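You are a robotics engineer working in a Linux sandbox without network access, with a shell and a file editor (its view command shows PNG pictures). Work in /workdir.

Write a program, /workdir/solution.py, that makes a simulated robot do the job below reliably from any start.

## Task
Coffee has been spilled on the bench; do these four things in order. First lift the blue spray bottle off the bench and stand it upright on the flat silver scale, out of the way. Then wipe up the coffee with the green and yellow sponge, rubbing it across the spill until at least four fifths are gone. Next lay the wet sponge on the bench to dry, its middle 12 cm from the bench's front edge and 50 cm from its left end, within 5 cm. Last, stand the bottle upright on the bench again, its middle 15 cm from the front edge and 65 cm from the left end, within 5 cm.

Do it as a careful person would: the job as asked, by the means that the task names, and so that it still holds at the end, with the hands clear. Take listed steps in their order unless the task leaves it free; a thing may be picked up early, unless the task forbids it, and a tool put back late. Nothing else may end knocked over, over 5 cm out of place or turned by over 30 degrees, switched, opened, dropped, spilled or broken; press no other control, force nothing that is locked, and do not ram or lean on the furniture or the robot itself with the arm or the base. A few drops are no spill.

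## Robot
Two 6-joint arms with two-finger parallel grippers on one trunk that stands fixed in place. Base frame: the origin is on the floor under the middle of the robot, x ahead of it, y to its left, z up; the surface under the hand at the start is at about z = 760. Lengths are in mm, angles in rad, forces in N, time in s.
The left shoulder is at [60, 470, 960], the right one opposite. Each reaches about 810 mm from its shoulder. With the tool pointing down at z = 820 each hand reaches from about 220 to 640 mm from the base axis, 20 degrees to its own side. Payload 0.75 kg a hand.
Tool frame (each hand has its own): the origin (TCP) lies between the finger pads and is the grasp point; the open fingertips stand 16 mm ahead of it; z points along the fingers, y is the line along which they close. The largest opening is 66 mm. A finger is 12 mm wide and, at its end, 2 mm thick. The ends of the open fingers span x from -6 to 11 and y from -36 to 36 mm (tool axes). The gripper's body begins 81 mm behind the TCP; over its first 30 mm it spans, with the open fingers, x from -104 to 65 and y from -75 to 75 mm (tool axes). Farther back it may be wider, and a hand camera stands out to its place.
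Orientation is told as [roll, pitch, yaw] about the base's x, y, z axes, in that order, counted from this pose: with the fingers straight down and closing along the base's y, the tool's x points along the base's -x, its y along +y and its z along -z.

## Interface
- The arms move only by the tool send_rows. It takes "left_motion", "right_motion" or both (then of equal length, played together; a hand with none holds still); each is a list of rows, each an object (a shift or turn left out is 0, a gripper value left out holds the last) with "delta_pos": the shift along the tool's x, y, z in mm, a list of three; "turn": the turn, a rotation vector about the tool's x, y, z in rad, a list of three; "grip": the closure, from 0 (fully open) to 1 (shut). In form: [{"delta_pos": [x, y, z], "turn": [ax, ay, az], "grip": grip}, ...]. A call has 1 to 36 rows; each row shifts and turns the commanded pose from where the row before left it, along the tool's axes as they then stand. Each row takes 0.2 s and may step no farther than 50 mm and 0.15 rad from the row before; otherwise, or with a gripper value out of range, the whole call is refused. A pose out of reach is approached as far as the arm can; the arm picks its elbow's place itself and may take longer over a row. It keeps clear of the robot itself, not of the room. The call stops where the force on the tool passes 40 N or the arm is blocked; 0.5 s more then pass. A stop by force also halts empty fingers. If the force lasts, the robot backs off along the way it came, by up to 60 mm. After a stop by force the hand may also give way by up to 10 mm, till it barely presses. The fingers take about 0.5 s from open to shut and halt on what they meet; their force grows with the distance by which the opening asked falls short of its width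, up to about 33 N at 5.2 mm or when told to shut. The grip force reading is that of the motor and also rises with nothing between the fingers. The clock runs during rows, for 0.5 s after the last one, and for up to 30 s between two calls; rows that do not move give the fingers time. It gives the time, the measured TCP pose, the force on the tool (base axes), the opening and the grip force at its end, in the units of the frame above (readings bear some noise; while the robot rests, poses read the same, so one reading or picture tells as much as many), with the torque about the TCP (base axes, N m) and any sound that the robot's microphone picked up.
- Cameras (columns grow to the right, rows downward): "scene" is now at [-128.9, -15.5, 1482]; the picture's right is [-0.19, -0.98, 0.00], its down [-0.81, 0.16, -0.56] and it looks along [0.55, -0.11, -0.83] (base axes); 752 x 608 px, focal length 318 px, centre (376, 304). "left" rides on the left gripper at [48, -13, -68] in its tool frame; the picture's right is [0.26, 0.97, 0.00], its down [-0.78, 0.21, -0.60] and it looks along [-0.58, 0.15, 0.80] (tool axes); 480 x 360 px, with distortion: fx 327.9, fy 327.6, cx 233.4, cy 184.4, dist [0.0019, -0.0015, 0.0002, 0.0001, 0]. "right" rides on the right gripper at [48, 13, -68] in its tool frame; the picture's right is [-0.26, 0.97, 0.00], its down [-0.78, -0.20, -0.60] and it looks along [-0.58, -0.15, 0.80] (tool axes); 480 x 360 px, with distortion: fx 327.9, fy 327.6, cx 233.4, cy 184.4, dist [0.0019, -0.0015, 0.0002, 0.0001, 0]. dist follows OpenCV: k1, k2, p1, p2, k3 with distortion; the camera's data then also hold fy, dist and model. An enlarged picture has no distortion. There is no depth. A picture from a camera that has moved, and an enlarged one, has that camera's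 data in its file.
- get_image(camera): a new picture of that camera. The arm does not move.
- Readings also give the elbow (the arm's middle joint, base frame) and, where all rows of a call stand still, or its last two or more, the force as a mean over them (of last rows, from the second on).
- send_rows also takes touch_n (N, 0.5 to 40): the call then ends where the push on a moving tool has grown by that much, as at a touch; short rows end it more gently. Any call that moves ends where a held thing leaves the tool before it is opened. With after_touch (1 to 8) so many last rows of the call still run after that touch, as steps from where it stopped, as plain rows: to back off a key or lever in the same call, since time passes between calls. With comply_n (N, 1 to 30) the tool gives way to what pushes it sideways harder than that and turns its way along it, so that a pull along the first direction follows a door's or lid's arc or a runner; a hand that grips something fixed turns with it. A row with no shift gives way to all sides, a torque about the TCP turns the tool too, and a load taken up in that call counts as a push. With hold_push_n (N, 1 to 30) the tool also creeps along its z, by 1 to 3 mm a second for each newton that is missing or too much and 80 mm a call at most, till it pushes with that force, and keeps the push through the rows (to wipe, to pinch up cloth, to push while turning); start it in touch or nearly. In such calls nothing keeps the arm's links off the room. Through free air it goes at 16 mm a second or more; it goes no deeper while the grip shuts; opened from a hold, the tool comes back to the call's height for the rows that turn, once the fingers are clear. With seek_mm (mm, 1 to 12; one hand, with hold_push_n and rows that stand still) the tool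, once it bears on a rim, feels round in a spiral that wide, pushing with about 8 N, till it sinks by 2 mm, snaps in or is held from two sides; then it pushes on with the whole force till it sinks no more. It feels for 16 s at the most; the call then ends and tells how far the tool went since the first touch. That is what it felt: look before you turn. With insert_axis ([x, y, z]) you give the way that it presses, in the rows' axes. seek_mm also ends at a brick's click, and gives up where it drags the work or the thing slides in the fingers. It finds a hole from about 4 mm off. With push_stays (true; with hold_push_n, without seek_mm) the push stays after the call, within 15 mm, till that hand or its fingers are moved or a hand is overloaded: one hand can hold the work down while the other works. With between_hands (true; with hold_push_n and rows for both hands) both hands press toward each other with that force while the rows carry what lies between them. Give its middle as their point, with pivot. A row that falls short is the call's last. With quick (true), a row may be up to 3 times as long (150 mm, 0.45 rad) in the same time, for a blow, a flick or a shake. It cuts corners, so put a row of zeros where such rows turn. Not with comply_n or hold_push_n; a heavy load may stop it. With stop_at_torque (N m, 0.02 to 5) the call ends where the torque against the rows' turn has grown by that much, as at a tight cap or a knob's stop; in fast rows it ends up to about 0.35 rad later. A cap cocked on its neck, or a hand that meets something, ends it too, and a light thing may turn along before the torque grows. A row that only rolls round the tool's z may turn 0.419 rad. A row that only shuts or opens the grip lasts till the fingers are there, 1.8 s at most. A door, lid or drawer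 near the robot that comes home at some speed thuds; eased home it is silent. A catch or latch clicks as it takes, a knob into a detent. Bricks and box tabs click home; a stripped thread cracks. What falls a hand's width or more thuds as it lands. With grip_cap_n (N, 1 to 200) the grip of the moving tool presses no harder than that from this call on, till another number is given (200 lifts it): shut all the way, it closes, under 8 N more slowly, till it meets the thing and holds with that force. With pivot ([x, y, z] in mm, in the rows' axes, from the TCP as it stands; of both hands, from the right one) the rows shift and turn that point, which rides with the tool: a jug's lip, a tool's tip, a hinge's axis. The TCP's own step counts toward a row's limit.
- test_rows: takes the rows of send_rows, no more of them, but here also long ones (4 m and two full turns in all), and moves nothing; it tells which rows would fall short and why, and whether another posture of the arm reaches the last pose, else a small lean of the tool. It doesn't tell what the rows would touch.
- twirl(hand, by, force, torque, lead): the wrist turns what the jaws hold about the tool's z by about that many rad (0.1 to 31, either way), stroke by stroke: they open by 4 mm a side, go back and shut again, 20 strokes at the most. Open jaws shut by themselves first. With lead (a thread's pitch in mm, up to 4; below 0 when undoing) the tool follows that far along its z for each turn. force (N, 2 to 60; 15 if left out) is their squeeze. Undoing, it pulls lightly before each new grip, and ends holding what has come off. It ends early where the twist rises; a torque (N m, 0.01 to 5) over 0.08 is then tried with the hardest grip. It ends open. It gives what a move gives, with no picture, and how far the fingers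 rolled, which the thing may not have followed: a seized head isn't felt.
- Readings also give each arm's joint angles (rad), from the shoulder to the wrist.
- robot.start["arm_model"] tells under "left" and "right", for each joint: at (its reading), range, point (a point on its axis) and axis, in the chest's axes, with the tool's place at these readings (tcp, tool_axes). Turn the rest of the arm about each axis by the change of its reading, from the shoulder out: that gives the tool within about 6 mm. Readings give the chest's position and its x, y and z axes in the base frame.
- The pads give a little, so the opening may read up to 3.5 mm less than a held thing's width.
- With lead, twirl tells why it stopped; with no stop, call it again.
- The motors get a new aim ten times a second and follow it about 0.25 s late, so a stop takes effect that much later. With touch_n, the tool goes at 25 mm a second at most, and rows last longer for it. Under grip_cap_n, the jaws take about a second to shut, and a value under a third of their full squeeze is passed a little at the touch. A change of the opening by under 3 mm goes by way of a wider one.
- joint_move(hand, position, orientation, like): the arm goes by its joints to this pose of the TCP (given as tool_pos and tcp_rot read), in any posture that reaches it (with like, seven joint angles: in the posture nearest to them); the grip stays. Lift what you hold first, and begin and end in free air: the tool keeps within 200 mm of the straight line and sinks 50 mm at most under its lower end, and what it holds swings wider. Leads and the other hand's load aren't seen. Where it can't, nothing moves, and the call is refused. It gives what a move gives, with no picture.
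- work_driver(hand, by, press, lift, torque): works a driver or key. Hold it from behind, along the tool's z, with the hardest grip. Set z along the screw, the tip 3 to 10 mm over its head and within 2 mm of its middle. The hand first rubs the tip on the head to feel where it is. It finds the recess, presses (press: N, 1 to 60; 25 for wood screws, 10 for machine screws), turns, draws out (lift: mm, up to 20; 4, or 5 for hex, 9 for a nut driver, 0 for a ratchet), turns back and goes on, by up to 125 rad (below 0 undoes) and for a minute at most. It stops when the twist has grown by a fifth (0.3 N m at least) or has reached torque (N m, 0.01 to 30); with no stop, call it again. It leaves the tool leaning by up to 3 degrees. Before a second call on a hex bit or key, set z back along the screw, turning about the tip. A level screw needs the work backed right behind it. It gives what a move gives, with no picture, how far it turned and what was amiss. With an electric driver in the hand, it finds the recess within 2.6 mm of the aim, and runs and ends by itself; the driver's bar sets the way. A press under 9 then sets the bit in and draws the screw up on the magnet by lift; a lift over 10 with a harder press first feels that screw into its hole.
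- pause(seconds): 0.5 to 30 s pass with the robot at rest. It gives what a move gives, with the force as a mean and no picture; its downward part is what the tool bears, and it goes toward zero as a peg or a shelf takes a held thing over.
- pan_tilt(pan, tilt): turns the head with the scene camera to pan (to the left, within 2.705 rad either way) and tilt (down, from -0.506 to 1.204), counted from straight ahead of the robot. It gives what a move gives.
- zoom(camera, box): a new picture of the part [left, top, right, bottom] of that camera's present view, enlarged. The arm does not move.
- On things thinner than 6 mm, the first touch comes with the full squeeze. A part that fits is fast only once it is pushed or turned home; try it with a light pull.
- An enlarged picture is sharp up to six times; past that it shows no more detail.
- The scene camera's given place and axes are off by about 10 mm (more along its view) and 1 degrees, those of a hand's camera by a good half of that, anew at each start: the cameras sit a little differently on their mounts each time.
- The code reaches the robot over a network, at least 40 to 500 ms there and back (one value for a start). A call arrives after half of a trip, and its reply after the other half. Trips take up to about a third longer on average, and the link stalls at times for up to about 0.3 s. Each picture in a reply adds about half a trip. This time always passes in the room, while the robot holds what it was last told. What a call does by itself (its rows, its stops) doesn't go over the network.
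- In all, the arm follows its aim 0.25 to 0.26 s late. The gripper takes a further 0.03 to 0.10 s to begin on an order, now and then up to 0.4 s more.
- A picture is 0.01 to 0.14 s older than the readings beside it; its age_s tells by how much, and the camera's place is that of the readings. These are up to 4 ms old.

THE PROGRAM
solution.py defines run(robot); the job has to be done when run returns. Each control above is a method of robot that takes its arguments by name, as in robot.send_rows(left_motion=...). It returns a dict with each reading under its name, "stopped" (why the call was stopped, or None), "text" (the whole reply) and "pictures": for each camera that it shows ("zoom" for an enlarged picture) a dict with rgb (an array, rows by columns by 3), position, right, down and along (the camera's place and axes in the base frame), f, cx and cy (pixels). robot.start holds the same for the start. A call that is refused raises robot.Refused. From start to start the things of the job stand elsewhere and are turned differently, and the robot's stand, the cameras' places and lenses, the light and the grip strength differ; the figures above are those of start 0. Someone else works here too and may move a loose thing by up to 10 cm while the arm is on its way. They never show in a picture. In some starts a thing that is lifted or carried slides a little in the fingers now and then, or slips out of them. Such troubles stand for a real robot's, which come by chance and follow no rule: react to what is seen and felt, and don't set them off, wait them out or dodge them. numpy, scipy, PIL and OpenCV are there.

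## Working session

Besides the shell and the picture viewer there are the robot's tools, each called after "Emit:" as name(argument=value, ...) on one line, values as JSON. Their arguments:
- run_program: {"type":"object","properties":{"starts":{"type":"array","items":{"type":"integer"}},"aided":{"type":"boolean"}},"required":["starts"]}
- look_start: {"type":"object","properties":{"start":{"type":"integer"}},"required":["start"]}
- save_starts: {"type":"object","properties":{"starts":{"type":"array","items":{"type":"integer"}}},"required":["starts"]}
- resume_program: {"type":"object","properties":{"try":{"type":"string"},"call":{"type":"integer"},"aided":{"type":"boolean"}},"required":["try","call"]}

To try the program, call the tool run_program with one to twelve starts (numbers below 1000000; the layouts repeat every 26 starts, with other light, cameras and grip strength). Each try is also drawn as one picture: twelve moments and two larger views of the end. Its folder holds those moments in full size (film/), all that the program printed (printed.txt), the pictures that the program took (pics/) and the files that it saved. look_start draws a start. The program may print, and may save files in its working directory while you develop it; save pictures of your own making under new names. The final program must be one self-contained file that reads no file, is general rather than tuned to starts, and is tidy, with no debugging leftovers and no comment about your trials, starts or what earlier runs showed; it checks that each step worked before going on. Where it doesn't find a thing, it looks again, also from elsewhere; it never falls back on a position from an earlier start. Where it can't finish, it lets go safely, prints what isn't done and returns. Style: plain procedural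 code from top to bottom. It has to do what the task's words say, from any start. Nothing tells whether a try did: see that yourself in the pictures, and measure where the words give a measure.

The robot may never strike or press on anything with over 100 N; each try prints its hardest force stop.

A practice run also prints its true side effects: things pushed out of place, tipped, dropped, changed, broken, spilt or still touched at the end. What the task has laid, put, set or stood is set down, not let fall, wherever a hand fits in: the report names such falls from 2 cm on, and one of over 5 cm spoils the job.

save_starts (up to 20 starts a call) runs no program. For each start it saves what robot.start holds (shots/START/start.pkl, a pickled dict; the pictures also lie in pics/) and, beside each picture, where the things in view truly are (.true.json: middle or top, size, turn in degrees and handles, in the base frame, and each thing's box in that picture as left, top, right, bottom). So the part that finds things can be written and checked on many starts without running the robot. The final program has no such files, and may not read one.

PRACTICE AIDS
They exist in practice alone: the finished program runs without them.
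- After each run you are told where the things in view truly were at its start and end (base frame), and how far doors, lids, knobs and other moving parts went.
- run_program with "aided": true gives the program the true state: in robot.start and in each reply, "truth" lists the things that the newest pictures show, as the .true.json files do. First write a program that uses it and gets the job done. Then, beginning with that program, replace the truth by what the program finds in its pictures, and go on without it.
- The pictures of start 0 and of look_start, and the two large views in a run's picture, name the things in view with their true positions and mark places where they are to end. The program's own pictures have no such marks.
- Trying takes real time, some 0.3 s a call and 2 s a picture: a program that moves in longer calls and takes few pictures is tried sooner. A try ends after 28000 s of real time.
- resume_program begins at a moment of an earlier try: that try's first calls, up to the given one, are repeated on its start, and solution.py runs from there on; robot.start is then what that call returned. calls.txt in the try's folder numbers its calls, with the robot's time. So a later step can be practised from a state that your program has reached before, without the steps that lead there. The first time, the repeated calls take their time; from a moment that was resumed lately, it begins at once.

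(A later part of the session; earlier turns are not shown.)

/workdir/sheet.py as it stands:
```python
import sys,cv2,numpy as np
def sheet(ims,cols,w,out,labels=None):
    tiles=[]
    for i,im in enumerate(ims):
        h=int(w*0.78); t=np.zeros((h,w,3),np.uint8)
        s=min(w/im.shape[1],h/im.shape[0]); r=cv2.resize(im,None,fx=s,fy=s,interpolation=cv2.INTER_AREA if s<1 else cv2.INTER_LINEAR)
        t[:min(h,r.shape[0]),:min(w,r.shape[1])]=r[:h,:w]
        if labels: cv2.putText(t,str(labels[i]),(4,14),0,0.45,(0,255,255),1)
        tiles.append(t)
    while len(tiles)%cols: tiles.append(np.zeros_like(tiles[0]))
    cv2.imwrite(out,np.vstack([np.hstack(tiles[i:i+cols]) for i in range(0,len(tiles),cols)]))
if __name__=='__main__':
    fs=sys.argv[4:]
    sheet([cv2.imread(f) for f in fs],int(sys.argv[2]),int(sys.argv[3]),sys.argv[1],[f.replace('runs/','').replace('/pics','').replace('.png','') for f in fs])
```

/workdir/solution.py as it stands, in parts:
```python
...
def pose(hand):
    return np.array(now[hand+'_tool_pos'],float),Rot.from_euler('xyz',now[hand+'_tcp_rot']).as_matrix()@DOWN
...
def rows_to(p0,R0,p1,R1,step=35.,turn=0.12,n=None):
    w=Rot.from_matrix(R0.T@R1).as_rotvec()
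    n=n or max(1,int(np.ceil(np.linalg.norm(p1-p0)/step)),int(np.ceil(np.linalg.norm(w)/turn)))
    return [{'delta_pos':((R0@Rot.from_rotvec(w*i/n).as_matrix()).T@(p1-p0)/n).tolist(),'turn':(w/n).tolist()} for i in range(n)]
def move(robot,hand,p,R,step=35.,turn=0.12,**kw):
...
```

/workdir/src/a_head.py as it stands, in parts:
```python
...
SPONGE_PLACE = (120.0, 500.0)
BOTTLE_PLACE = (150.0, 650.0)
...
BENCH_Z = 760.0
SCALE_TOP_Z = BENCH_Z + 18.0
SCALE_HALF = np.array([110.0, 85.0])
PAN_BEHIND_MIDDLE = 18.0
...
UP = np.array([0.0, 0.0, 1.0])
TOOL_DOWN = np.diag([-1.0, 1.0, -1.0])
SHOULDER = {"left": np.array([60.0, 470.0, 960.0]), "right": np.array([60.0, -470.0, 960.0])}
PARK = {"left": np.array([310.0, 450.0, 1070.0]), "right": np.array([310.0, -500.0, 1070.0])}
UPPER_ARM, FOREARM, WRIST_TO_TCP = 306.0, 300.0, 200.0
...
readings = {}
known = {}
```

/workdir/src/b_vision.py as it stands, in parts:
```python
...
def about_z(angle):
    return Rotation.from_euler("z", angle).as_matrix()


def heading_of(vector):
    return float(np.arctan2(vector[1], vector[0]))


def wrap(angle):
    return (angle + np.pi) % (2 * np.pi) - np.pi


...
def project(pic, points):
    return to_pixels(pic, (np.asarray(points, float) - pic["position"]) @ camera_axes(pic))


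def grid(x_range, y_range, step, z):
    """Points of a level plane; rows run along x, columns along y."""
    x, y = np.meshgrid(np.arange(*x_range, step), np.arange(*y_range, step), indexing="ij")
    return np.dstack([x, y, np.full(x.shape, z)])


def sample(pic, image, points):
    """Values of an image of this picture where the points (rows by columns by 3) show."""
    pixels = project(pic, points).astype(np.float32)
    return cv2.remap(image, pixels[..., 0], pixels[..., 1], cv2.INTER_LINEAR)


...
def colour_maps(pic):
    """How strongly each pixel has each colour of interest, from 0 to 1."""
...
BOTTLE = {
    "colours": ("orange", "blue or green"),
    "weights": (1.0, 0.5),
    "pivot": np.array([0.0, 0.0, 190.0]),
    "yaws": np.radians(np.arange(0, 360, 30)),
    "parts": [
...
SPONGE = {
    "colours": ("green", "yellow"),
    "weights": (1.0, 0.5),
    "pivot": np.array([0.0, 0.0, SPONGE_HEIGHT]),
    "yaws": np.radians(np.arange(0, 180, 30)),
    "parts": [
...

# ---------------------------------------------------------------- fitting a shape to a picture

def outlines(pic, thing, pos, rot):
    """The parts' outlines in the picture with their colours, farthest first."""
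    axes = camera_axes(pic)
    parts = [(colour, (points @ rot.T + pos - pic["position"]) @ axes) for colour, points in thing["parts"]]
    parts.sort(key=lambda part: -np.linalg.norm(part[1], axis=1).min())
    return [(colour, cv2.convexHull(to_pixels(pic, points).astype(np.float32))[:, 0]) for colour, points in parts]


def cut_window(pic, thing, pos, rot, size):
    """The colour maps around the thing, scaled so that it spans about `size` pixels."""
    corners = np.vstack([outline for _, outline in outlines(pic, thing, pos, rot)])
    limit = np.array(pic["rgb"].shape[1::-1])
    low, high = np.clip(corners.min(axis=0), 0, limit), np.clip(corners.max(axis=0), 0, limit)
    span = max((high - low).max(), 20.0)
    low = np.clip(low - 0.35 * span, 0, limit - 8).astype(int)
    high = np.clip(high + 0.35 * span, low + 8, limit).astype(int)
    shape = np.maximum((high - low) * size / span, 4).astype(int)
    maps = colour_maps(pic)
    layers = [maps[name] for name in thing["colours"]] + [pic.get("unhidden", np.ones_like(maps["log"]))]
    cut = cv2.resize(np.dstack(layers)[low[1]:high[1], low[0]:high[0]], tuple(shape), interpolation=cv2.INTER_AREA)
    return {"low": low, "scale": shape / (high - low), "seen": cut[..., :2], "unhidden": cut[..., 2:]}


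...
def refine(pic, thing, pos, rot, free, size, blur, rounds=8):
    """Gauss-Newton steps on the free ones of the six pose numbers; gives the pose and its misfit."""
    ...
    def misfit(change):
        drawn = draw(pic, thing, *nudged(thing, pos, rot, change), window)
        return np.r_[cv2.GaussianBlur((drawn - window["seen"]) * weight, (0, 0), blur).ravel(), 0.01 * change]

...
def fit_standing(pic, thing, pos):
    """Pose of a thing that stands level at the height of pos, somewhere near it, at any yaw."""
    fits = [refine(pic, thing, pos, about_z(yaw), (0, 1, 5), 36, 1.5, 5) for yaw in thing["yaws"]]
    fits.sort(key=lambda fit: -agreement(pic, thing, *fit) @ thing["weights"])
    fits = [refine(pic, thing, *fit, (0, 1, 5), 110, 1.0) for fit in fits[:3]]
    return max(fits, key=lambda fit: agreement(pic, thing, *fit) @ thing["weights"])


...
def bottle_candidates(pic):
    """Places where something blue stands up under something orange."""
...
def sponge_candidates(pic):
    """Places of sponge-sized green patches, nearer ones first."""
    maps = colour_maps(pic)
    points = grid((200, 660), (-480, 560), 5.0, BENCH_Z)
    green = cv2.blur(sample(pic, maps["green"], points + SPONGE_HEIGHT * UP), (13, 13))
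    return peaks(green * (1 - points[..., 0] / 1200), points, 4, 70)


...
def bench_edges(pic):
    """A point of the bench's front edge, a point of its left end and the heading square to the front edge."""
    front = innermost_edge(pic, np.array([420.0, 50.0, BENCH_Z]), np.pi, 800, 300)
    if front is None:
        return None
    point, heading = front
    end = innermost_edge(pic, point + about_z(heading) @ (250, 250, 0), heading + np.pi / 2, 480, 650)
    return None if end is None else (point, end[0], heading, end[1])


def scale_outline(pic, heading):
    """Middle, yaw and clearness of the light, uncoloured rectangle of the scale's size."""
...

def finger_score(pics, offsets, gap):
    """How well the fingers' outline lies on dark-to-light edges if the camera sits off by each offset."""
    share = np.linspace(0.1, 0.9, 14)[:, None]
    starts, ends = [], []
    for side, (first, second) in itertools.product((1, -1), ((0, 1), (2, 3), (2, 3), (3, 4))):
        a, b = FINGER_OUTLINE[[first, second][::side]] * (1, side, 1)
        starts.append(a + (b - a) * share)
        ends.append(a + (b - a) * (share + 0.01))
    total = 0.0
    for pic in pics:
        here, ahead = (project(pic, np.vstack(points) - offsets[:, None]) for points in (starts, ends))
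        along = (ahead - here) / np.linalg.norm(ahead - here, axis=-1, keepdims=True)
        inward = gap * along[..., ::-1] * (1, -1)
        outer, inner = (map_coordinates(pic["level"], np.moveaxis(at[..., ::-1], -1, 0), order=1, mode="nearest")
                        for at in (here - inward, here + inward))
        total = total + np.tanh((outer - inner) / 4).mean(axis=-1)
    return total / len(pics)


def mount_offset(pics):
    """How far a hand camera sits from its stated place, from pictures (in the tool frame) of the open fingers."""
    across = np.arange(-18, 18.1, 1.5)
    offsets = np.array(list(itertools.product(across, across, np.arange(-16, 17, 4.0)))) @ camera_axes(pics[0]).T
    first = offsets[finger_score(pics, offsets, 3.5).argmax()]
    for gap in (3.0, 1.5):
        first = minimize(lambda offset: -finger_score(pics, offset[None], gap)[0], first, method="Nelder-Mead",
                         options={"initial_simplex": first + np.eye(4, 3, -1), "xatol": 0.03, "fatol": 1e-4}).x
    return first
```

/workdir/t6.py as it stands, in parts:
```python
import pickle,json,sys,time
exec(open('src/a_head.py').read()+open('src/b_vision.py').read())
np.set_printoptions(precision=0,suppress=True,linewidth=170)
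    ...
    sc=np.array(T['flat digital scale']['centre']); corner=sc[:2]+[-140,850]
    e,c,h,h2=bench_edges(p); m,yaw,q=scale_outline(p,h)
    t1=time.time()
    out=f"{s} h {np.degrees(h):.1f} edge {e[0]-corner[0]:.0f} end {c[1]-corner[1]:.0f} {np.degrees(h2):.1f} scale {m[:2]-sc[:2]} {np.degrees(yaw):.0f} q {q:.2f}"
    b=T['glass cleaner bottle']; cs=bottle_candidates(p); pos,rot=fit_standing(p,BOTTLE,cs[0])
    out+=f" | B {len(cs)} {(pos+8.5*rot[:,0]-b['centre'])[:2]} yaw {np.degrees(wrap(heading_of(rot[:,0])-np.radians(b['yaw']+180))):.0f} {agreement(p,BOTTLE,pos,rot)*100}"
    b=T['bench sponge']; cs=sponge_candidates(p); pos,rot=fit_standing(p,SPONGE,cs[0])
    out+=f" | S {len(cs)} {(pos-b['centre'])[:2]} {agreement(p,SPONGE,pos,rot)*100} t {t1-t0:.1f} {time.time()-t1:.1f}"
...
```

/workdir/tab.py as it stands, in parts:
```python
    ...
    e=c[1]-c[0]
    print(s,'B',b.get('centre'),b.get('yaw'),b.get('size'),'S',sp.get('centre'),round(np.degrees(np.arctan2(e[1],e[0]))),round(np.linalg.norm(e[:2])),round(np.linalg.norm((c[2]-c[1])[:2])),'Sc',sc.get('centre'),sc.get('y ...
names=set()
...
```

```bash
cd /workdir; python3 - <<'E'
s=open('src/b_vision.py').read()
s=s.replace("(point, end[0], heading, end[1])","(point, end[0], heading)")
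s=s.replace("0.01 * change]","FIT_PRIOR * change]")
s=s.replace('''

# ---------------------------------------------------------------- fitting a shape to a picture
''','''FIT_PRIOR = np.array([0.02, 0.02, 0.02, 0.3, 0.3, 0.02])


# ---------------------------------------------------------------- fitting a shape to a picture
''')
s=s.replace('''def finger_score(''','''def brown_patches(pic, points):
    """Mask, on a grid of bench points, of the brown patches with their glints filled in."""
    brown = np.uint8(sample(pic, colour_maps(pic)["brown"], points) > 0.5)
    contours, _ = cv2.findContours(brown, cv2.RETR_EXTERNAL, cv2.CHAIN_APPROX_SIMPLE)
    return cv2.drawContours(brown, contours, -1, 1, cv2.FILLED)


def finger_score(''')
open('src/b_vision.py','w').write(s)
E
sed -i 's/e,c,h,h2=bench_edges(p);/e,c,h=bench_edges(p);h2=0;/' t6.py
cat > src/c_motion.py <<'E'
# ---------------------------------------------------------------- moving

def tool_pose(hand):
    rot = Rotation.from_euler("xyz", readings[hand + "_tcp_rot"]).as_matrix() @ TOOL_DOWN
    return np.array(readings[hand + "_tool_pos"], float), rot


def attitude(heading, lean):
    """Tool rotation with the fingers leaning from straight down toward `heading` and closing across it."""
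    return Rotation.from_euler("yz", [-lean, heading]).as_matrix() @ TOOL_DOWN


def outward(hand, pos):
    return heading_of(pos - SHOULDER[hand])


def stretch(hand, pos, rot):
    """Distance from shoulder to wrist at this pose; infinite if the wrist can't take the pose with ease."""
    wrist = pos - WRIST_TO_TCP * rot[:, 2] - SHOULDER[hand]
    distance, level = np.linalg.norm(wrist), np.linalg.norm(wrist[:2])
    if not 220 < distance < UPPER_ARM + FOREARM:
        return np.inf
    slope = np.arcsin(wrist[2] / distance) - np.arccos((distance**2 + FOREARM**2 - UPPER_ARM**2) / (2 * distance * FOREARM))
    forearm = np.r_[wrist[:2] / level * np.cos(slope), np.sin(slope)]
    return distance if 0.35 < np.arccos(forearm @ rot[:, 2]) < 2.1 else np.inf


def between(start, end, share):
    turn = Rotation.from_matrix(start[1].T @ end[1]).as_rotvec()
    return start[0] + share * (end[0] - start[0]), start[1] @ Rotation.from_rotvec(share * turn).as_matrix()


def rows_to(start, end, step, least=1):
    """Rows from one pose to another, easing in and out, no longer than `step`."""
    angle = Rotation.from_matrix(start[1].T @ end[1]).magnitude()
    count = max(least, int(np.ceil(1.5 * max(np.linalg.norm(end[0] - start[0]) / step, angle / min(0.14, step / 150)))))
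    share = np.linspace(0, 1, count + 1)
    poses = [between(start, end, value) for value in share**2 * (3 - 2 * share)]
    return [{"delta_pos": (rot.T @ (next_pos - pos)).tolist(), "turn": Rotation.from_matrix(rot.T @ next_rot).as_rotvec().tolist()}
            for (pos, rot), (next_pos, next_rot) in zip(poses, poses[1:])]


def send(robot, hand, rows, **options):
    """Plays the rows; gives why they were stopped, or None."""
    for first in range(0, len(rows), 36):
        reply = robot.send_rows(**{hand + "_motion": rows[first:first + 36]}, **options)
        readings.update(reply)
        if reply["stopped"]:
            return reply["stopped"]
    return None


def move(robot, hand, pos, rot, step=40.0, within=None):
    """Goes straight to the pose. The soft arm stops short, so `within` asks for corrections till it is that near."""
    for _ in range(5):
        stopped = send(robot, hand, rows_to(tool_pose(hand), (pos, rot), step))
        if stopped:
            raise RuntimeError(f"the {hand} arm was stopped: {stopped}")
        if within is None or np.linalg.norm(tool_pose(hand)[0] - pos) < within:
            break


def set_grip(robot, hand, closure, **options):
    send(robot, hand, [{"grip": closure}, {}, {}], **options)
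    return readings[hand + "_opening"]


def park(robot, hand):
    """Takes the empty hand up over everything and out to its own side."""
    pos, rot = tool_pose(hand)
    target, level = PARK[hand], attitude(outward(hand, PARK[hand]), 0.0)
    if np.linalg.norm(pos - target) < 30:
        return
    if pos[2] < target[2] - 30:
        high = np.r_[pos[:2], target[2] - 10]
        inward = np.r_[SHOULDER[hand][:2] - pos[:2], 0] / np.linalg.norm(SHOULDER[hand][:2] - pos[:2])
        for _ in range(15):
            if stretch(hand, high, rot) < 590:
                break
            high = high + 10 * inward
        move(robot, hand, high, rot)
    move(robot, hand, target, level)


def travel(robot, hand, pos, rot):
    """Brings the parked hand to a pose from above."""
    high = np.r_[pos[:2], max(pos[2], PARK[hand][2] - 20)]
    inward = np.r_[SHOULDER[hand][:2] - pos[:2], 0] / np.linalg.norm(SHOULDER[hand][:2] - pos[:2])
    for _ in range(15):
        if stretch(hand, high, rot) < 590:
            break
        high = high + 10 * inward
    move(robot, hand, high, rot)
    move(robot, hand, pos, rot, 30.0)


def touch_down(robot, hand, depth, force):
    """Lowers the hand till what it holds bears on something; tells whether it did."""
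    pos, rot = tool_pose(hand)
    return send(robot, hand, rows_to((pos, rot), (pos - depth * UP, rot), 6.0), touch_n=force)


E
cat > src/d_look.py <<'E'
# ---------------------------------------------------------------- looking

HEAD_POSES = ((0.15, 0.95), (0.5, 0.85), (-0.25, 0.9))


def scene_pictures(robot):
    """Whole pictures of the bench, one head pose after another for as long as they are asked for."""
    for pan, tilt in HEAD_POSES:
        if abs(np.subtract(readings["head pan, tilt"], (pan, tilt))).max() > 0.03:
            readings.update(robot.pan_tilt(pan=pan, tilt=tilt))
        yield robot.get_image(camera="scene")["pictures"]["scene"]


def zoom_on(robot, pic, point, radius):
    """An enlarged picture of what lies within `radius` of the point."""
    half = pic["f"] * radius / ((point - pic["position"]) @ pic["along"])
    limit = np.array(pic["rgb"].shape[1::-1])
    middle = np.clip(project(pic, point), half, limit - half)
    box = np.clip(np.r_[middle - half, middle + half], 0, np.r_[limit, limit])
    return robot.zoom(camera="scene", box=[int(value) for value in box])["pictures"]["zoom"]


def find_bench(robot):
    """The bench's front left corner and its axes: away from the front edge, and to the left."""
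    for pic in scene_pictures(robot):
        edges = bench_edges(pic)
        if edges is not None:
            front, end, heading = edges
            axes = about_z(heading)
            return front + axes[:, 1] * ((end - front) @ axes[:, 1]), axes
    raise RuntimeError("the bench's edges were not found")


def bench_place(from_front, from_left):
    corner, axes = known["bench"]
    return corner + axes @ (from_front, -from_left, 0)


def find_scale(robot):
    """The pose of the middle of the scale's top."""
    for pic in scene_pictures(robot):
        middle, yaw, clearness = scale_outline(pic, heading_of(known["bench"][1][:, 0]))
        if clearness > 0.45:
            return middle, about_z(yaw)
    raise RuntimeError("the scale was not found")


def on_scale(pos, margin=0.0):
    middle, rot = known["scale"]
    return bool((abs((pos - middle) @ rot)[:2] < SCALE_HALF - margin).all())


def find_bottle(robot):
    """The pose of the standing bottle, as the scene camera has it."""
    for pic in scene_pictures(robot):
        for place in bottle_candidates(pic):
            close = zoom_on(robot, pic, place + 120 * UP, 170)
            pos, rot = fit_standing(close, BOTTLE, place)
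            if on_scale(pos - (20, 0, 0), 10):
                pos, rot = fit_standing(close, BOTTLE, np.r_[pos[0] - 15, pos[1], SCALE_TOP_Z])
            if (agreement(close, BOTTLE, pos, rot) > (0.6, 0.6)).all():
                return pos, rot
    raise RuntimeError("no standing bottle was found")


def find_sponge(robot):
    """The pose of the lying sponge, as the scene camera has it."""
    for pic in scene_pictures(robot):
        for place in sponge_candidates(pic):
            close = zoom_on(robot, pic, place + 16 * UP, 130)
            pos, rot = fit_standing(close, SPONGE, place)
            if (agreement(close, SPONGE, pos, rot) > (0.75, 0.4)).all():
                return pos, rot
    raise RuntimeError("the sponge was not found")


def find_spill(robot):
    """Bench points, 1 mm apart, of the largest brown patch."""
    for pic in scene_pictures(robot):
        front = bench_place(0, 600)
        points = grid((front[0], front[0] + 280), (-450, 450), 2.0, BENCH_Z)
        middle, rot = known["scale"]
        clear = (abs((points - middle) @ rot)[..., :2] > SCALE_HALF + 20).any(axis=2)
        count, labels, stats, _ = cv2.connectedComponentsWithStats(brown_patches(pic, points) * clear)
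        if count > 1 and stats[1:, cv2.CC_STAT_AREA].max() > 150:
            return coffee_near(robot, pic, points[labels == 1 + stats[1:, cv2.CC_STAT_AREA].argmax()])
    raise RuntimeError("the spill was not found")


def coffee_near(robot, pic, spill):
    """Bench points, 1 mm apart, that show coffee on or around a patch."""
    low, high = spill.min(axis=0) - 25, spill.max(axis=0) + 25
    points = grid((low[0], high[0]), (low[1], high[1]), 1.0, BENCH_Z)
    close = zoom_on(robot, pic, spill.mean(axis=0), np.linalg.norm(high - low) / 2 + 30)
    return points[brown_patches(close, points) > 0]


def finger_mask(pic, pos, rot):
    """1 where the open fingers leave the hand camera's view free."""
    mask = np.ones(pic["rgb"].shape[:2], np.float32)
    for side in (1, -1):
        finger = np.array([[x, side * y, 16] for x in (-3.5, 8) for y in (33, 35.5)]
                          + [[x, side * y, -45] for x in (-23, 23) for y in (36, 58)])
        outline = cv2.convexHull(project(pic, pos + finger @ rot.T).astype(np.int32))
        cv2.fillConvexPoly(mask, outline, 0)
    return cv2.erode(mask, np.ones((5, 5)))


def hand_picture(robot, hand):
    """A picture past the open fingers, with the camera's place put right by where they show in it."""
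    pic = robot.get_image(camera=hand)["pictures"][hand]
    pos, rot = tool_pose(hand)
    in_tool = {name: pic[name] @ rot for name in ("right", "down", "along")}
    level = cv2.GaussianBlur(np.sqrt(pic["rgb"].max(axis=2).astype(np.float32)), (0, 0), 1)
    views = known.setdefault(hand + " views", [])
    if len(views) < 4:
        views.append({**pic, **in_tool, "position": (pic["position"] - pos) @ rot, "level": level})
        known[hand + " mount"] = mount_offset(views)
    pic["position"] = pic["position"] + rot @ known[hand + " mount"]
    pic["unhidden"] = finger_mask(pic, pos, rot)
    return pic


def measure(robot, hand, thing, pos, rot):
    """The thing's pose near the expected one, seen from the hand, in terms of that arm's readings.

    The hand is tilted a little from its reading, so the thing seems tilted; its place is put right for that.
    """
    pic = hand_picture(robot, hand)
    tcp = tool_pose(hand)[0]
    tilt = tilt_of(rot)
    fit = tcp + tilt @ (pos - tcp), rot
    fit = refine(pic, thing, *fit, (0, 1, 5), 30, 2.5)
    fit = refine(pic, thing, *fit, range(6), 60, 1.5)
    pos, rot = refine(pic, thing, *fit, range(6), 130, 1.0)
    if agreement(pic, thing, pos, rot)[0] < 0.65 or rot[2, 2] < np.cos(0.25):
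        raise RuntimeError("the thing is not where the hand expected it")
    return tcp + tilt_of(rot).T @ (pos - tcp), rot


def tilt_of(rot):
    """The least rotation that takes the vertical to this rotation's z axis."""
    axis = np.cross(UP, rot[:, 2])
    return Rotation.from_rotvec(axis / np.sinc(np.arccos(np.clip(rot[2, 2], -1, 1)) / np.pi)).as_matrix()


E
cat > src/e_task.py <<'E'
# ---------------------------------------------------------------- planning a grip

BOTTLE_GRIP = np.array([1.0, 0.0, 208.0])
SPONGE_GRIP = np.array([0.0, 0.0, 25.0])
CARRY_HEIGHT = 42.0


def plan_grip(pos, rot, grip, leans, destinations):
    """Hand, turn (0 or pi) and lean for a grip across the thing's y axis, and the tool's heading at its destinations.

    Takes the least lean that leaves the arm well short of being stretched all the way.
    """
    best = (np.inf, None)
    for hand, flip, lean in itertools.product(SHOULDER, (0.0, np.pi), leans):
        heading = heading_of(rot[:, 0]) + flip
        if abs(wrap(heading - outward(hand, pos))) > np.radians(110):
            continue
        start = pos + rot @ grip + CARRY_HEIGHT * UP, attitude(heading, lean)
        for aside in np.radians(np.arange(-90, 91, 15)):
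            final = outward(hand, destinations[0]) + aside
            ends = [(np.r_[place[:2], start[0][2]], attitude(final, lean)) for place in destinations]
            longest = max(stretch(hand, *between(start, end, share)) for end in ends for share in np.linspace(0, 1, 7))
            cost = lean + 0.12 * abs(wrap(final - heading)) + 0.03 * abs(aside) + (max(longest - 545, 0) / 45) ** 2
            if longest < 598 and cost < best[0]:
                best = (cost, (hand, flip, lean, final))
    if best[1] is None:
        raise RuntimeError("neither arm reaches")
    return best[1]


def grip_pose(pos, rot, grip, flip, lean):
    """The tool's pose when it holds the thing."""
    return pos + tilt_of(rot).T @ rot @ grip, rot @ attitude(flip, lean)


# ---------------------------------------------------------------- the bottle

def carry_bottle(robot, seen, place):
    """Takes the bottle by the flat sides of its head and stands it on the place (both as the scene camera has them)."""
    hand, flip, lean, final = plan_grip(*seen, BOTTLE_GRIP, np.radians(np.arange(0, 76, 7.5)), [place])
    pos, rot = seen
    tcp, tool = grip_pose(pos, rot, BOTTLE_GRIP, flip, lean)
    travel(robot, hand, tcp - tool @ (-65, 0, 95 + 45 * np.sin(lean)), tool)
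    for ahead in ((-25, 0, 55 + 30 * np.sin(lean)), (0, 0, 12)):
        pos, rot = measure(robot, hand, BOTTLE, pos, rot)
        tcp, tool = grip_pose(pos, rot, BOTTLE_GRIP, flip, lean)
        move(robot, hand, tcp - tool @ ahead, tool, 20.0, 4.0)
    move(robot, hand, tcp, tool, 10.0, 3.0)
    hand_picture(robot, hand)
    if not 15 < set_grip(robot, hand, 1.0, grip_cap_n=200) < 36:
        raise RuntimeError("the fingers missed the bottle's head")

    held, tool = tool_pose(hand)
    shift = (place - seen[0]) * (1, 1, 0)
    lifted = held + (BENCH_Z + CARRY_HEIGHT - seen[0][2]) * UP
    move(robot, hand, lifted, tool, 10.0, 4.0)
    tool = about_z(wrap(final - heading_of(rot[:, 0]) - flip)) @ tool
    move(robot, hand, lifted + shift, tool, 20.0, 5.0)
    standing = held + shift + (place[2] - seen[0][2]) * UP
    move(robot, hand, standing + 12 * UP, tool, 8.0)
    touch_down(robot, hand, 35, 5)
    set_grip(robot, hand, 0.0)
    pos, tool = tool_pose(hand)
    move(robot, hand, pos - tool @ (0, 0, 50 + 30 * np.sin(lean)) + 15 * UP, tool, 15.0)
    park(robot, hand)


def pan_middle():
    middle, rot = known["scale"]
    return middle + PAN_BEHIND_MIDDLE * rot[:, 0]


# ---------------------------------------------------------------- the sponge

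def take_sponge(robot, seen, destinations):
    hand, flip, lean, final = plan_grip(*seen, SPONGE_GRIP, np.radians((15, 22, 30, 38)), destinations)
    pos, rot = seen
    tcp, tool = grip_pose(pos, rot, SPONGE_GRIP, flip, lean)
    travel(robot, hand, tcp - tool @ (-35, 0, 125), tool)
    for height in (55, 35, 31, 26, 20, 12, 0):
        pos, rot = measure(robot, hand, SPONGE, pos, rot)
        tcp, tool = grip_pose(pos, rot, SPONGE_GRIP, flip, lean)
        move(robot, hand, tcp + height * UP, tool, 15.0, 1.5)
    measure(robot, hand, SPONGE, pos, rot)
    set_grip(robot, hand, 1.0, grip_cap_n=12)
    robot.get_image(camera=hand)
    held, tool = tool_pose(hand)
    move(robot, hand, held + 30 * UP, tool, 12.0, 4.0)
    return hand, held - seen[0], about_z(wrap(final - heading_of(rot[:, 0]) - flip)) @ tool


def run(robot):
    readings.update(robot.start)
    for hand in SHOULDER:
        park(robot, hand)
    known["bench"] = find_bench(robot)
    known["scale"] = find_scale(robot)
    carry_bottle(robot, find_bottle(robot), pan_middle())
    find_bottle(robot)
    spill = find_spill(robot)
    middle = spill.mean(axis=0)
    print("spill", middle, len(spill))
    ends = [middle + (dx, 0, 0) for dx in (0, -50, 50)]
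    hand, offset, tool = take_sponge(robot, find_sponge(robot), ends + [bench_place(*SPONGE_PLACE)])
    move(robot, hand, ends[2] + offset + 30 * UP, tool, 25.0, 4.0)
    move(robot, hand, ends[2] + offset + 10 * UP, tool, 8.0)
    touch_down(robot, hand, 30, 4)
    pic = next(scene_pictures(robot))
    for end in (1, 2, 1, 2):
        pos, rot = tool_pose(hand)
        send(robot, hand, rows_to((pos, rot), (np.r_[(ends[end] + offset)[:2], pos[2]], rot), 15.0), hold_push_n=4)
        print(len(coffee_near(robot, pic, spill)))
    pos, rot = tool_pose(hand)
    move(robot, hand, pos + 35 * UP, tool, 12.0)
    place = bench_place(*SPONGE_PLACE) + offset
    move(robot, hand, place + 25 * UP, tool, 25.0, 4.0)
    print(len(coffee_near(robot, pic, spill)))
    move(robot, hand, place + 10 * UP, tool, 8.0)
    touch_down(robot, hand, 30, 4)
    set_grip(robot, hand, 0.0)
    pos, rot = tool_pose(hand)
    move(robot, hand, pos + 50 * UP, rot, 12.0)
    park(robot, hand)
    find_sponge(robot)
    carry_bottle(robot, find_bottle(robot), bench_place(*BOTTLE_PLACE))
    find_bottle(robot)
E
cat > src/z_debug.py <<'E'


# ======== debug tail
import pickle as _pk, time as _time
np.set_printoptions(precision=1, suppress=True, linewidth=200)
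_log = open("log.txt", "w"); _fits = []; _truth = {}
def _p(*a):
    print(f"[{readings.get('clock', 0):6.1f}]", *a, file=_log, flush=True)
def _fmt(v):
    if isinstance(v, np.ndarray) and v.shape == (3, 3): return f"<yaw {np.degrees(heading_of(v[:, 0])):.1f} z {np.degrees(v[:2, 2])}>"
    if isinstance(v, np.ndarray) and v.size > 9: return f"<{v.shape} mean {v.mean(axis=0)}>"
    if isinstance(v, (tuple, list)): return "(" + ", ".join(_fmt(x) for x in v) + ")"
    if isinstance(v, float): return f"{v:.2f}"
    if isinstance(v, dict): return "{..}"
    return str(v)
def _wrap(name, extra=None):
    if name not in globals(): return
    f = globals()[name]
    def g(*a, **k):
        try: r = f(*a, **k)
        except Exception as e:
            _p(name, "RAISED", repr(e)); raise
        _p(name, "->", _fmt(r), extra(a, k, r) if extra else ""); return r
    globals()[name] = g
def _sent(a, k, r):
    h = a[1]; rd = readings
    d = np.sum([x.get("delta_pos", [0, 0, 0]) for x in a[2]], axis=0)
    return f"{h[0]} n{len(a[2])} d{tool_pose(h)[1] @ d} {k or ''} at {rd[h + '_tool_pos']} F {rd[h + '_wrist_force']} op {rd[h + '_opening']} {rd[h + '_finger_force']}"
def _meas(a, k, r):
    if r is None: return ""
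    pos, rot = tool_pose(a[1])
    return f"in tool {(r[0] + a[2]['pivot'] - pos) @ rot}"
_agreement = agreement; _last = [None]
def agreement(pic, thing, pos, rot):
    r = _agreement(pic, thing, pos, rot); _last[0] = (pic, thing, pos, rot, r); return r
def _keep(a, k, r):
    pic, thing, pos, rot, q = _last[0]
    im = np.ascontiguousarray(pic["rgb"][:, :, ::-1])
    if "unhidden" in pic: im[..., 2] = np.maximum(im[..., 2], 70 * (1 - pic["unhidden"]))
    for c, o in outlines(pic, thing, pos, rot): cv2.polylines(im, [np.round(o * 16).astype(np.int32)], True, (255, 0, 255), 1, cv2.LINE_AA, 4)
    cv2.imwrite(f"fit_{len(_fits):02d}.jpg", im); _fits.append(0)
    t = _truth.get("glass cleaner bottle" if thing is BOTTLE else "bench sponge"); e = ""
    if t and r is not None: e = f"err {r[0] + (8.5 * r[1][:, 0] + 112.5 * UP if thing is BOTTLE else 16 * UP) - t['centre']}"
    return f"fit{len(_fits) - 1} q {q * 100} {e}"
for _n in ("find_bench", "find_scale", "plan_grip", "mount_offset", "find_spill", "coffee_near", "coffee_left", "touch_down"): _wrap(_n)
_wrap("send", _sent); _wrap("measure", lambda a, k, r: _meas(a, k, r) + " " + _keep(a, k, r)); _wrap("find_bottle", _keep); _wrap("find_sponge", _keep)
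class _Spy:
    def __init__(s, r): s.r = r
    def __getattr__(s, n):
        v = getattr(s.r, n)
        if n in ("start", "Refused"): return v
        def g(**k):
            r = v(**k)
            for t in r.get("truth") or []: _truth[t["name"]] = t
            return r
        return g
_run = run
def run(robot):
    _run(_Spy(robot))
E
cat > build.sh <<'E'
#!/bin/sh
cd /workdir; cat src/a_head.py src/b_vision.py src/c_motion.py src/d_look.py src/e_task.py > solution.py
[ "$1" = final ] || cat src/z_debug.py >> solution.py
python3 -c "import ast;ast.parse(open('solution.py').read())"
E
chmod +x build.sh; ./build.sh
```

```text
(no output)
```

Emit:
run_program(starts=[0], aided=true)

```text
start 0: the program crashed; ended at 20 s after 12 calls; force stops 0; side effects: sponge was laid on the spill, not wiped over it; picture: runs/006_start0/film.png
truly, at the start (base frame, mm): glass cleaner bottle middle [436.0, -102.0, 872.0], turned 76.0 degrees; flat digital scale pan top [378.0, -300.0, 778.0], turned -90.0 degrees; bench sponge middle [333.0, 193.0, 776.0]; bench front top [410.0, -450.0, 760.0], turned -90.0 degrees; glass cleaner bottle trigger middle [428.0, -132.0, 940.0], turned to -0.0 degrees (shut 0.0, open 20.0); flat digital scale middle [360.0, -300.0, 769.0], turned -90.0 degrees; flat digital scale tare button middle [274.0, -355.0, 779.0], slid to -0.0 (shut 0.0, open 2.0); black hex nut middle [520.0, -183.0, 767.0], turned -70.0 degrees; undersize washer middle [519.0, -222.0, 765.0], turned -90.0 degrees; thin hex bolt middle [516.0, -142.0, 768.0], turned -12.0 degrees; blue goods tray middle [540.0, -180.0, 771.0], turned -90.0 degrees; large washer middle [560.0, -220.0, 765.0], turned -90.0 degrees; long hex bolt middle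 [560.0, -140.0, 769.0], turned 10.0 degrees; clear lot key middle [625.0, -81.0, 804.0], slid to -0.0 (shut 0.0, open 4.0); pen middle [525.0, 0.0, 765.0], turned -94.0 degrees; grey console cable middle [635.0, -235.0, 765.0]
truly, at the end (base frame, mm): glass cleaner bottle middle [436.0, -102.0, 872.0], turned 76.0 degrees; flat digital scale pan top [378.0, -300.0, 778.0], turned -90.0 degrees; bench sponge middle [333.0, 193.0, 776.0]; bench front top [410.0, -450.0, 760.0], turned -90.0 degrees; glass cleaner bottle trigger middle [428.0, -132.0, 940.0], turned to -0.0 degrees (shut 0.0, open 20.0); black hex nut middle [520.0, -183.0, 767.0], turned -70.0 degrees; long hex bolt middle [560.0, -140.0, 769.0], turned 10.0 degrees; blue goods tray middle [540.0, -180.0, 771.0], turned -90.0 degrees; undersize washer middle [519.0, -222.0, 765.0], turned -90.0 degrees; clear lot key middle [625.0, -81.0, 804.0], slid to -0.0 (shut 0.0, open 4.0); pen middle [525.0, 0.0, 765.0], turned -94.0 degrees; large washer middle [560.0, -220.0, 765.0], turned -90.0 degrees; add to lot key middle [625.0, -27.0, 804.0], slid to -0.0 (shut 0.0, open 4.0); blue dust cloth middle [350.0, 389.0, 764.0], its own corners [[234.0, 493.0, 764.0], [245.0, 276.0, 763.0], [463.0, 287.0, 767.0], [453.0, 502.0, 765.0]], 100% lying open; flat digital scale middle [360.0, -300.0, 769.0], turned -90.0 degrees; field knob middle [689.0, -72.0, 828.0], turned to -35.0 degrees (shut -35.0, open 35.0)
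truly, parts that move: glass cleaner bottle trigger turns from 0 (shut) to 20 (open) degrees: -0 at the start, -0 to -0 on the way, -0 at the end; flat digital scale tare button slides from 0 (shut) to 2 (open) mm: -0 at the start, -0 to -0 on the way, -0 at the end; clear lot key slides from 0 (shut) to 4 (open) mm: -0 at the start, -0 to -0 on the way, -0 at the end; add to lot key slides from 0 (shut) to 4 (open) mm: -0 at the start, -0 to -0 on the way, -0 at the end; field knob turns from -35 (shut) to 35 (open) degrees: -35 at the start, -35 to -35 on the way, -35 at the end
Traceback (most recent call last):
  File "solution.py", line 792, in run
    _run(_Spy(robot))
    ~~~~^^^^^^^^^^^^^
  File "solution.py", line 705, in run
    carry_bottle(robot, find_bottle(robot), pan_middle())
    ~~~~~~~~~~~~^^^^^^^^^^^^^^^^^^^^^^^^^^^^^^^^^^^^^^^^^
  File "solution.py", line 652, in carry_bottle
    pos, rot = measure(robot, hand, BOTTLE, pos, rot)
               ~~~~~~~^^^^^^^^^^^^^^^^^^^^^^^^^^^^^^^
  File "solution.py", line 753, in g
    try: r = f(*a, **k)
             ~^^^^^^^^^
  File "solution.py", line 598, in measure
    raise RuntimeError("the thing is not where the hand expected it")
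RuntimeError: the thing is not where the hand expected it
```

```bash
cd /workdir; R=runs/006_start0; cat $R/log.txt; ls $R $R/pics | grep -v json | tr '\n' ' '; python3 sheet.py pics/a.png 3 600 $R/fit*.jpg $R/pics/0[1-9]*right.png
```

```text
[   3.6] send -> None l n15 d[ 44.1 377.9  -1.8]  at [312.0, 450.4, 1065.7] F [10.2, -1.7, 1.4] op 65.9 0.1
[   6.7] send -> None r n12 d[ -72.6 -289.9   13.9]  at [313.7, -500.8, 1066.2] F [9.3, -0.1, -0.5] op 65.9 0.1
[   8.1] find_bench -> ([225. 549. 760.], <yaw -0.5 z [ 0. -0.]>) 
[   8.1] find_scale -> ([ 355.9 -304.7  778. ], <yaw -0.5 z [ 0. -0.]>) 
[   8.1] find_bottle -> ([ 436.9 -103.2  760. ], <yaw -102.9 z [0. 0.]>) fit0 q [87.6 73.5] err [-1.  -9.5  0.5]
[   8.1] plan_grip -> (right, 3.14, 0.26, 1.27) 
[  16.0] send -> None r n16 d[-130.6  267.7    0.7]  at [413.2, -194.8, 1057.9] F [-12.5, -8.1, -7.7] op 65.9 0.0
[  16.9] send -> None r n1 d[ 3.2  2.6 -3.7]  at [415.7, -189.9, 1055.2] F [-13.2, -7.9, -6.1] op 65.9 0.1
[  16.9] mount_offset -> [-0.2 -4.2  0.2] 
[  16.9] measure -> ([450.6 -86.3 751.8], <yaw -109.2 z [3.1 3.3]>) in tool [-75.8 -11.1 137.6] fit1 q [92.3 72.2] err [11.8  7.7 -7.1]
[  19.7] send -> None r n7 d[ 26.7  65.  -41.4]  at [440.6, -124.3, 1015.2] F [-14.3, -13.2, -7.5] op 65.9 0.1
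[  19.7] mount_offset -> [ 0.  -4.3  0.1] 
[  19.7] measure RAISED RuntimeError('the thing is not where the hand expected it')
runs/006_start0: calls.txt film film.png fit_00.jpg fit_01.jpg log.txt pics printed.txt solution.py  runs/006_start0/pics: 000_left.png 000_right.png 000_scene.png 005_scene.png 006_scene.png 007_scene.png 008_zoom.png 012_right.png 014_right.png 
```

View /workdir/pics/a.png

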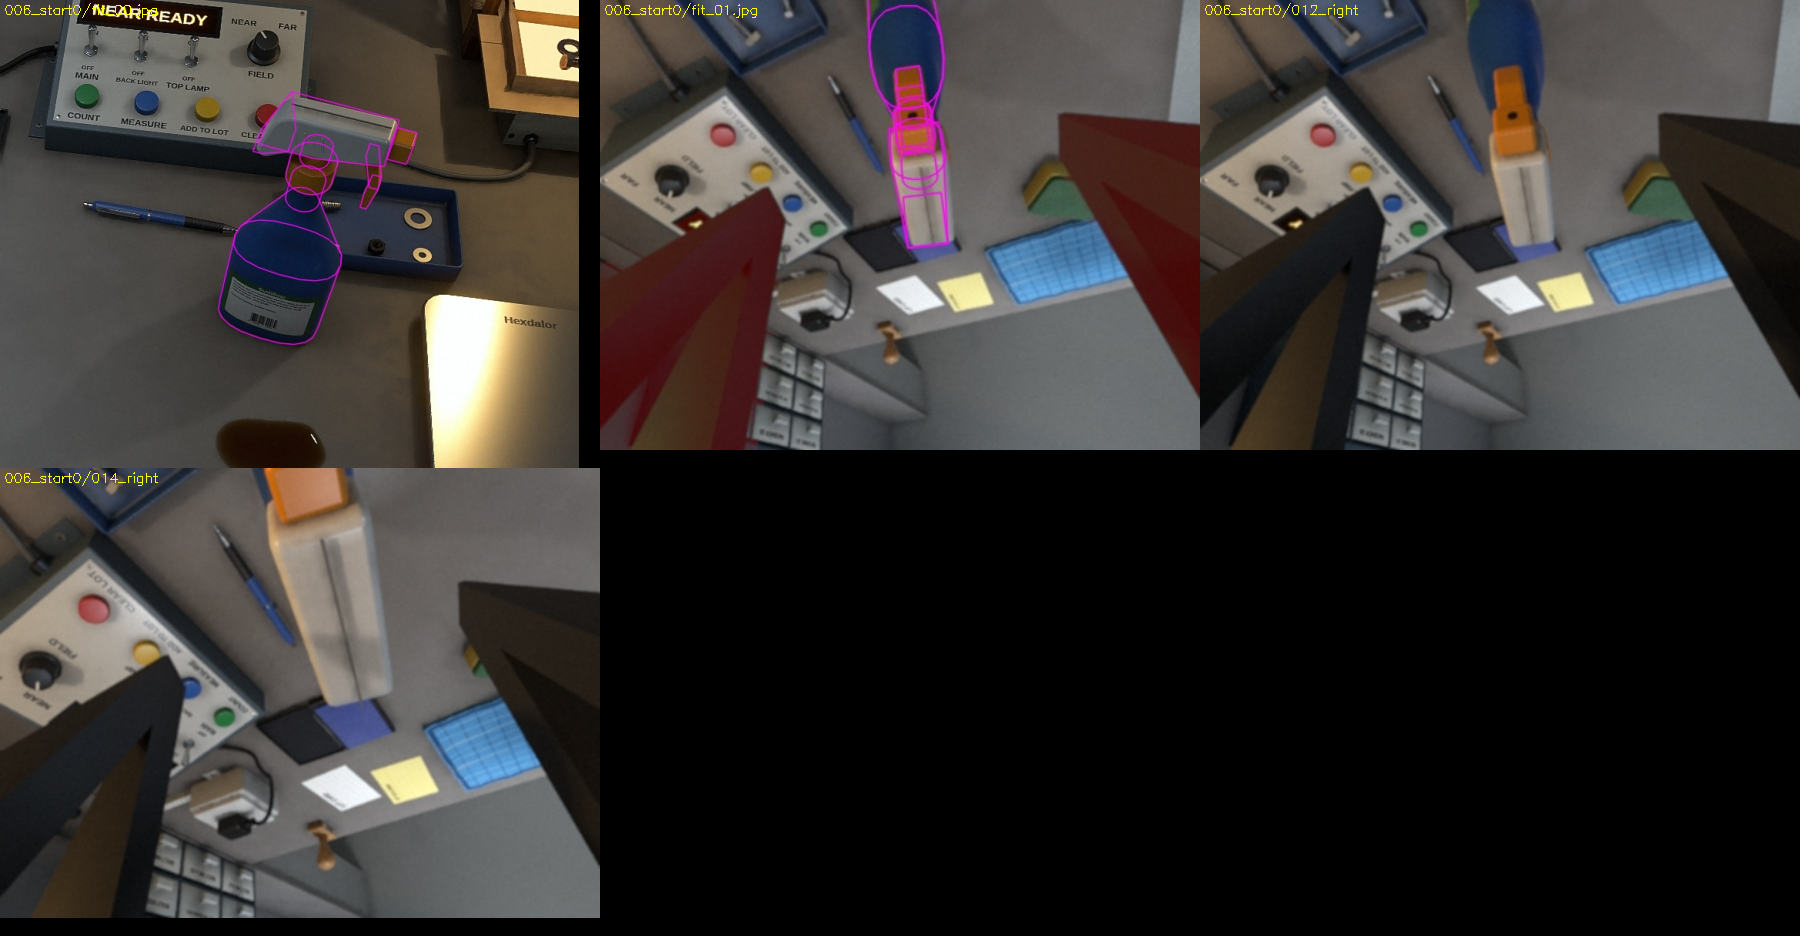

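```bash
cd /workdir; python3 - <<'E'
s=open('src/e_task.py').read()
a=s.index('def carry_bottle'); b=s.index('    if not 15 < set_grip')
s=s[:a]+'''def bottle_viewpoint(hand, pos, rot, grip_heading):
    """A tool pose near the bottle's head from which the hand camera sees the bottle at a slant."""
    best = (np.inf, None)
    for aside, lean in itertools.product(np.radians((-70, -50, 50, 70)), np.radians(np.arange(0, 61, 10))):
        tool = attitude(grip_heading + aside, lean)
        tcp = pos + rot @ BOTTLE_GRIP - tool @ (-65, 0, 90 + 50 * np.sin(lean))
        off_line = abs(wrap(grip_heading + aside - outward(hand, pos)))
        cost = lean + 0.2 * abs(aside) + 0.2 * off_line + (max(stretch(hand, tcp, tool) - 545, 0) / 45) ** 2
        if off_line < np.radians(100) and cost < best[0]:
            best = (cost, (tcp, tool))
    if best[1] is None:
        raise RuntimeError("the hand can't get a view of the bottle")
    return best[1]


def carry_bottle(robot, seen, place):
    """Takes the bottle by the flat sides of its head and stands it on the place (both as the scene camera has them)."""
    hand, flip, lean, final = plan_grip(*seen, BOTTLE_GRIP, np.radians(np.arange(0, 76, 7.5)), [place])
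    travel(robot, hand, *bottle_viewpoint(hand, *seen, heading_of(seen[1][:, 0]) + flip))
    pos, rot = measure(robot, hand, BOTTLE, *seen)
    tcp, tool = grip_pose(pos, rot, BOTTLE_GRIP, flip, lean)
    move(robot, hand, tcp - tool @ (0, 0, 55 + 45 * np.sin(lean)) + 10 * UP, tool, 25.0, 6.0)
    move(robot, hand, tcp, tool, 15.0, 3.0)
    hand_picture(robot, hand)
'''+s[b:]
open('src/e_task.py','w').write(s)
E
./build.sh
```

```text
(no output)
```

Emit:
run_program(starts=[0], aided=true)

```text
start 0: the program crashed; ended at 48 s after 32 calls; force stops 0; side effects: sponge was laid on the spill, not wiped over it; picture: runs/007_start0/film.png
truly, at the start (base frame, mm): glass cleaner bottle middle [436.0, -102.0, 872.0], turned 76.0 degrees; flat digital scale pan top [378.0, -300.0, 778.0], turned -90.0 degrees; bench sponge middle [333.0, 193.0, 776.0]; bench front top [410.0, -450.0, 760.0], turned -90.0 degrees; glass cleaner bottle trigger middle [428.0, -132.0, 940.0], turned to -0.0 degrees (shut 0.0, open 20.0); flat digital scale middle [360.0, -300.0, 769.0], turned -90.0 degrees; flat digital scale tare button middle [274.0, -355.0, 779.0], slid to -0.0 (shut 0.0, open 2.0); black hex nut middle [520.0, -183.0, 767.0], turned -70.0 degrees; undersize washer middle [519.0, -222.0, 765.0], turned -90.0 degrees; thin hex bolt middle [516.0, -142.0, 768.0], turned -12.0 degrees; blue goods tray middle [540.0, -180.0, 771.0], turned -90.0 degrees; large washer middle [560.0, -220.0, 765.0], turned -90.0 degrees; long hex bolt middle [560.0, -140.0, 769.0], turned 10.0 degrees; clear lot key middle [625.0, -81.0, 804.0], slid to -0.0 (shut 0.0, open 4.0); pen middle [525.0, 0.0, 765.0], turned -94.0 degrees; grey console cable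 middle [635.0, -235.0, 765.0]
truly, at the end (base frame, mm): glass cleaner bottle middle [380.0, -301.0, 890.0], turned 68.0 degrees; flat digital scale pan top [378.0, -300.0, 778.0], turned -90.0 degrees; bench sponge middle [333.0, 193.0, 776.0]; bench front top [410.0, -450.0, 760.0], turned -90.0 degrees; glass cleaner bottle trigger middle [368.0, -330.0, 958.0], turned to -0.0 degrees (shut 0.0, open 20.0); blue dust cloth middle [350.0, 389.0, 764.0], its own corners [[234.0, 493.0, 764.0], [245.0, 276.0, 763.0], [463.0, 287.0, 767.0], [453.0, 502.0, 765.0]], 100% lying open; flat digital scale tare button middle [274.0, -355.0, 779.0], slid to -0.0 (shut 0.0, open 2.0); flat digital scale middle [360.0, -300.0, 769.0], turned -90.0 degrees; old yellow lot card middle [528.0, 420.0, 760.0], its own corners [[493.0, 485.0, 760.0], [487.0, 358.0, 760.0], [563.0, 354.0, 760.0], [569.0, 481.0, 760.0]], 100% lying open; red reject tray middle [594.0, -512.0, 774.0], turned -90.0 degrees; green pass tray middle [594.0, -435.0, 774.0], turned -90.0 degrees; white lot card middle [620.0, 380.0, 760.0], turned -86.0 degrees; ink pad middle [528.0, 210.0, 767.0], turned -90.0 degrees
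truly, parts that move: glass cleaner bottle trigger turns from 0 (shut) to 20 (open) degrees: -0 at the start, -0 to -0 on the way, -0 at the end; flat digital scale tare button slides from 0 (shut) to 2 (open) mm: -0 at the start, -0 to -0 on the way, -0 at the end; clear lot key slides from 0 (shut) to 4 (open) mm: -0 at the start, -0 to -0 on the way, -0 at the end; add to lot key slides from 0 (shut) to 4 (open) mm: -0 at the start, -0 to -0 on the way, -0 at the end; measure key slides from 0 (shut) to 4 (open) mm: -0 at the start, -0 to -0 on the way, -0 at the end; top lamp switch turns from -22 (shut) to 22 (open) degrees: 22 at the start, 22 to 22 on the way, 22 at the end; field knob turns from -35 (shut) to 35 (open) degrees: -35 at the start, -35 to -35 on the way, -35 at the end
spill [ 310.3 -109.1  760. ] 3439
Traceback (most recent call last):
  File "solution.py", line 804, in run
    _run(_Spy(robot))
    ~~~~^^^^^^^^^^^^^
  File "solution.py", line 723, in run
    hand, offset, tool = take_sponge(robot, find_sponge(robot), ends + [bench_place(*SPONGE_PLACE)])
                         ~~~~~~~~~~~^^^^^^^^^^^^^^^^^^^^^^^^^^^^^^^^^^^^^^^^^^^^^^^^^^^^^^^^^^^^^^^^
  File "solution.py", line 695, in take_sponge
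    hand, flip, lean, final = plan_grip(*seen, SPONGE_GRIP, np.radians((15, 22, 30, 38)), destinations)
                              ~~~~~~~~~^^^^^^^^^^^^^^^^^^^^^^^^^^^^^^^^^^^^^^^^^^^^^^^^^^^^^^^^^^^^^^^^
  File "solution.py", line 765, in g
    try: r = f(*a, **k)
             ~^^^^^^^^^
  File "solution.py", line 634, in plan_grip
    raise RuntimeError("neither arm reaches")
RuntimeError: neither arm reaches
```

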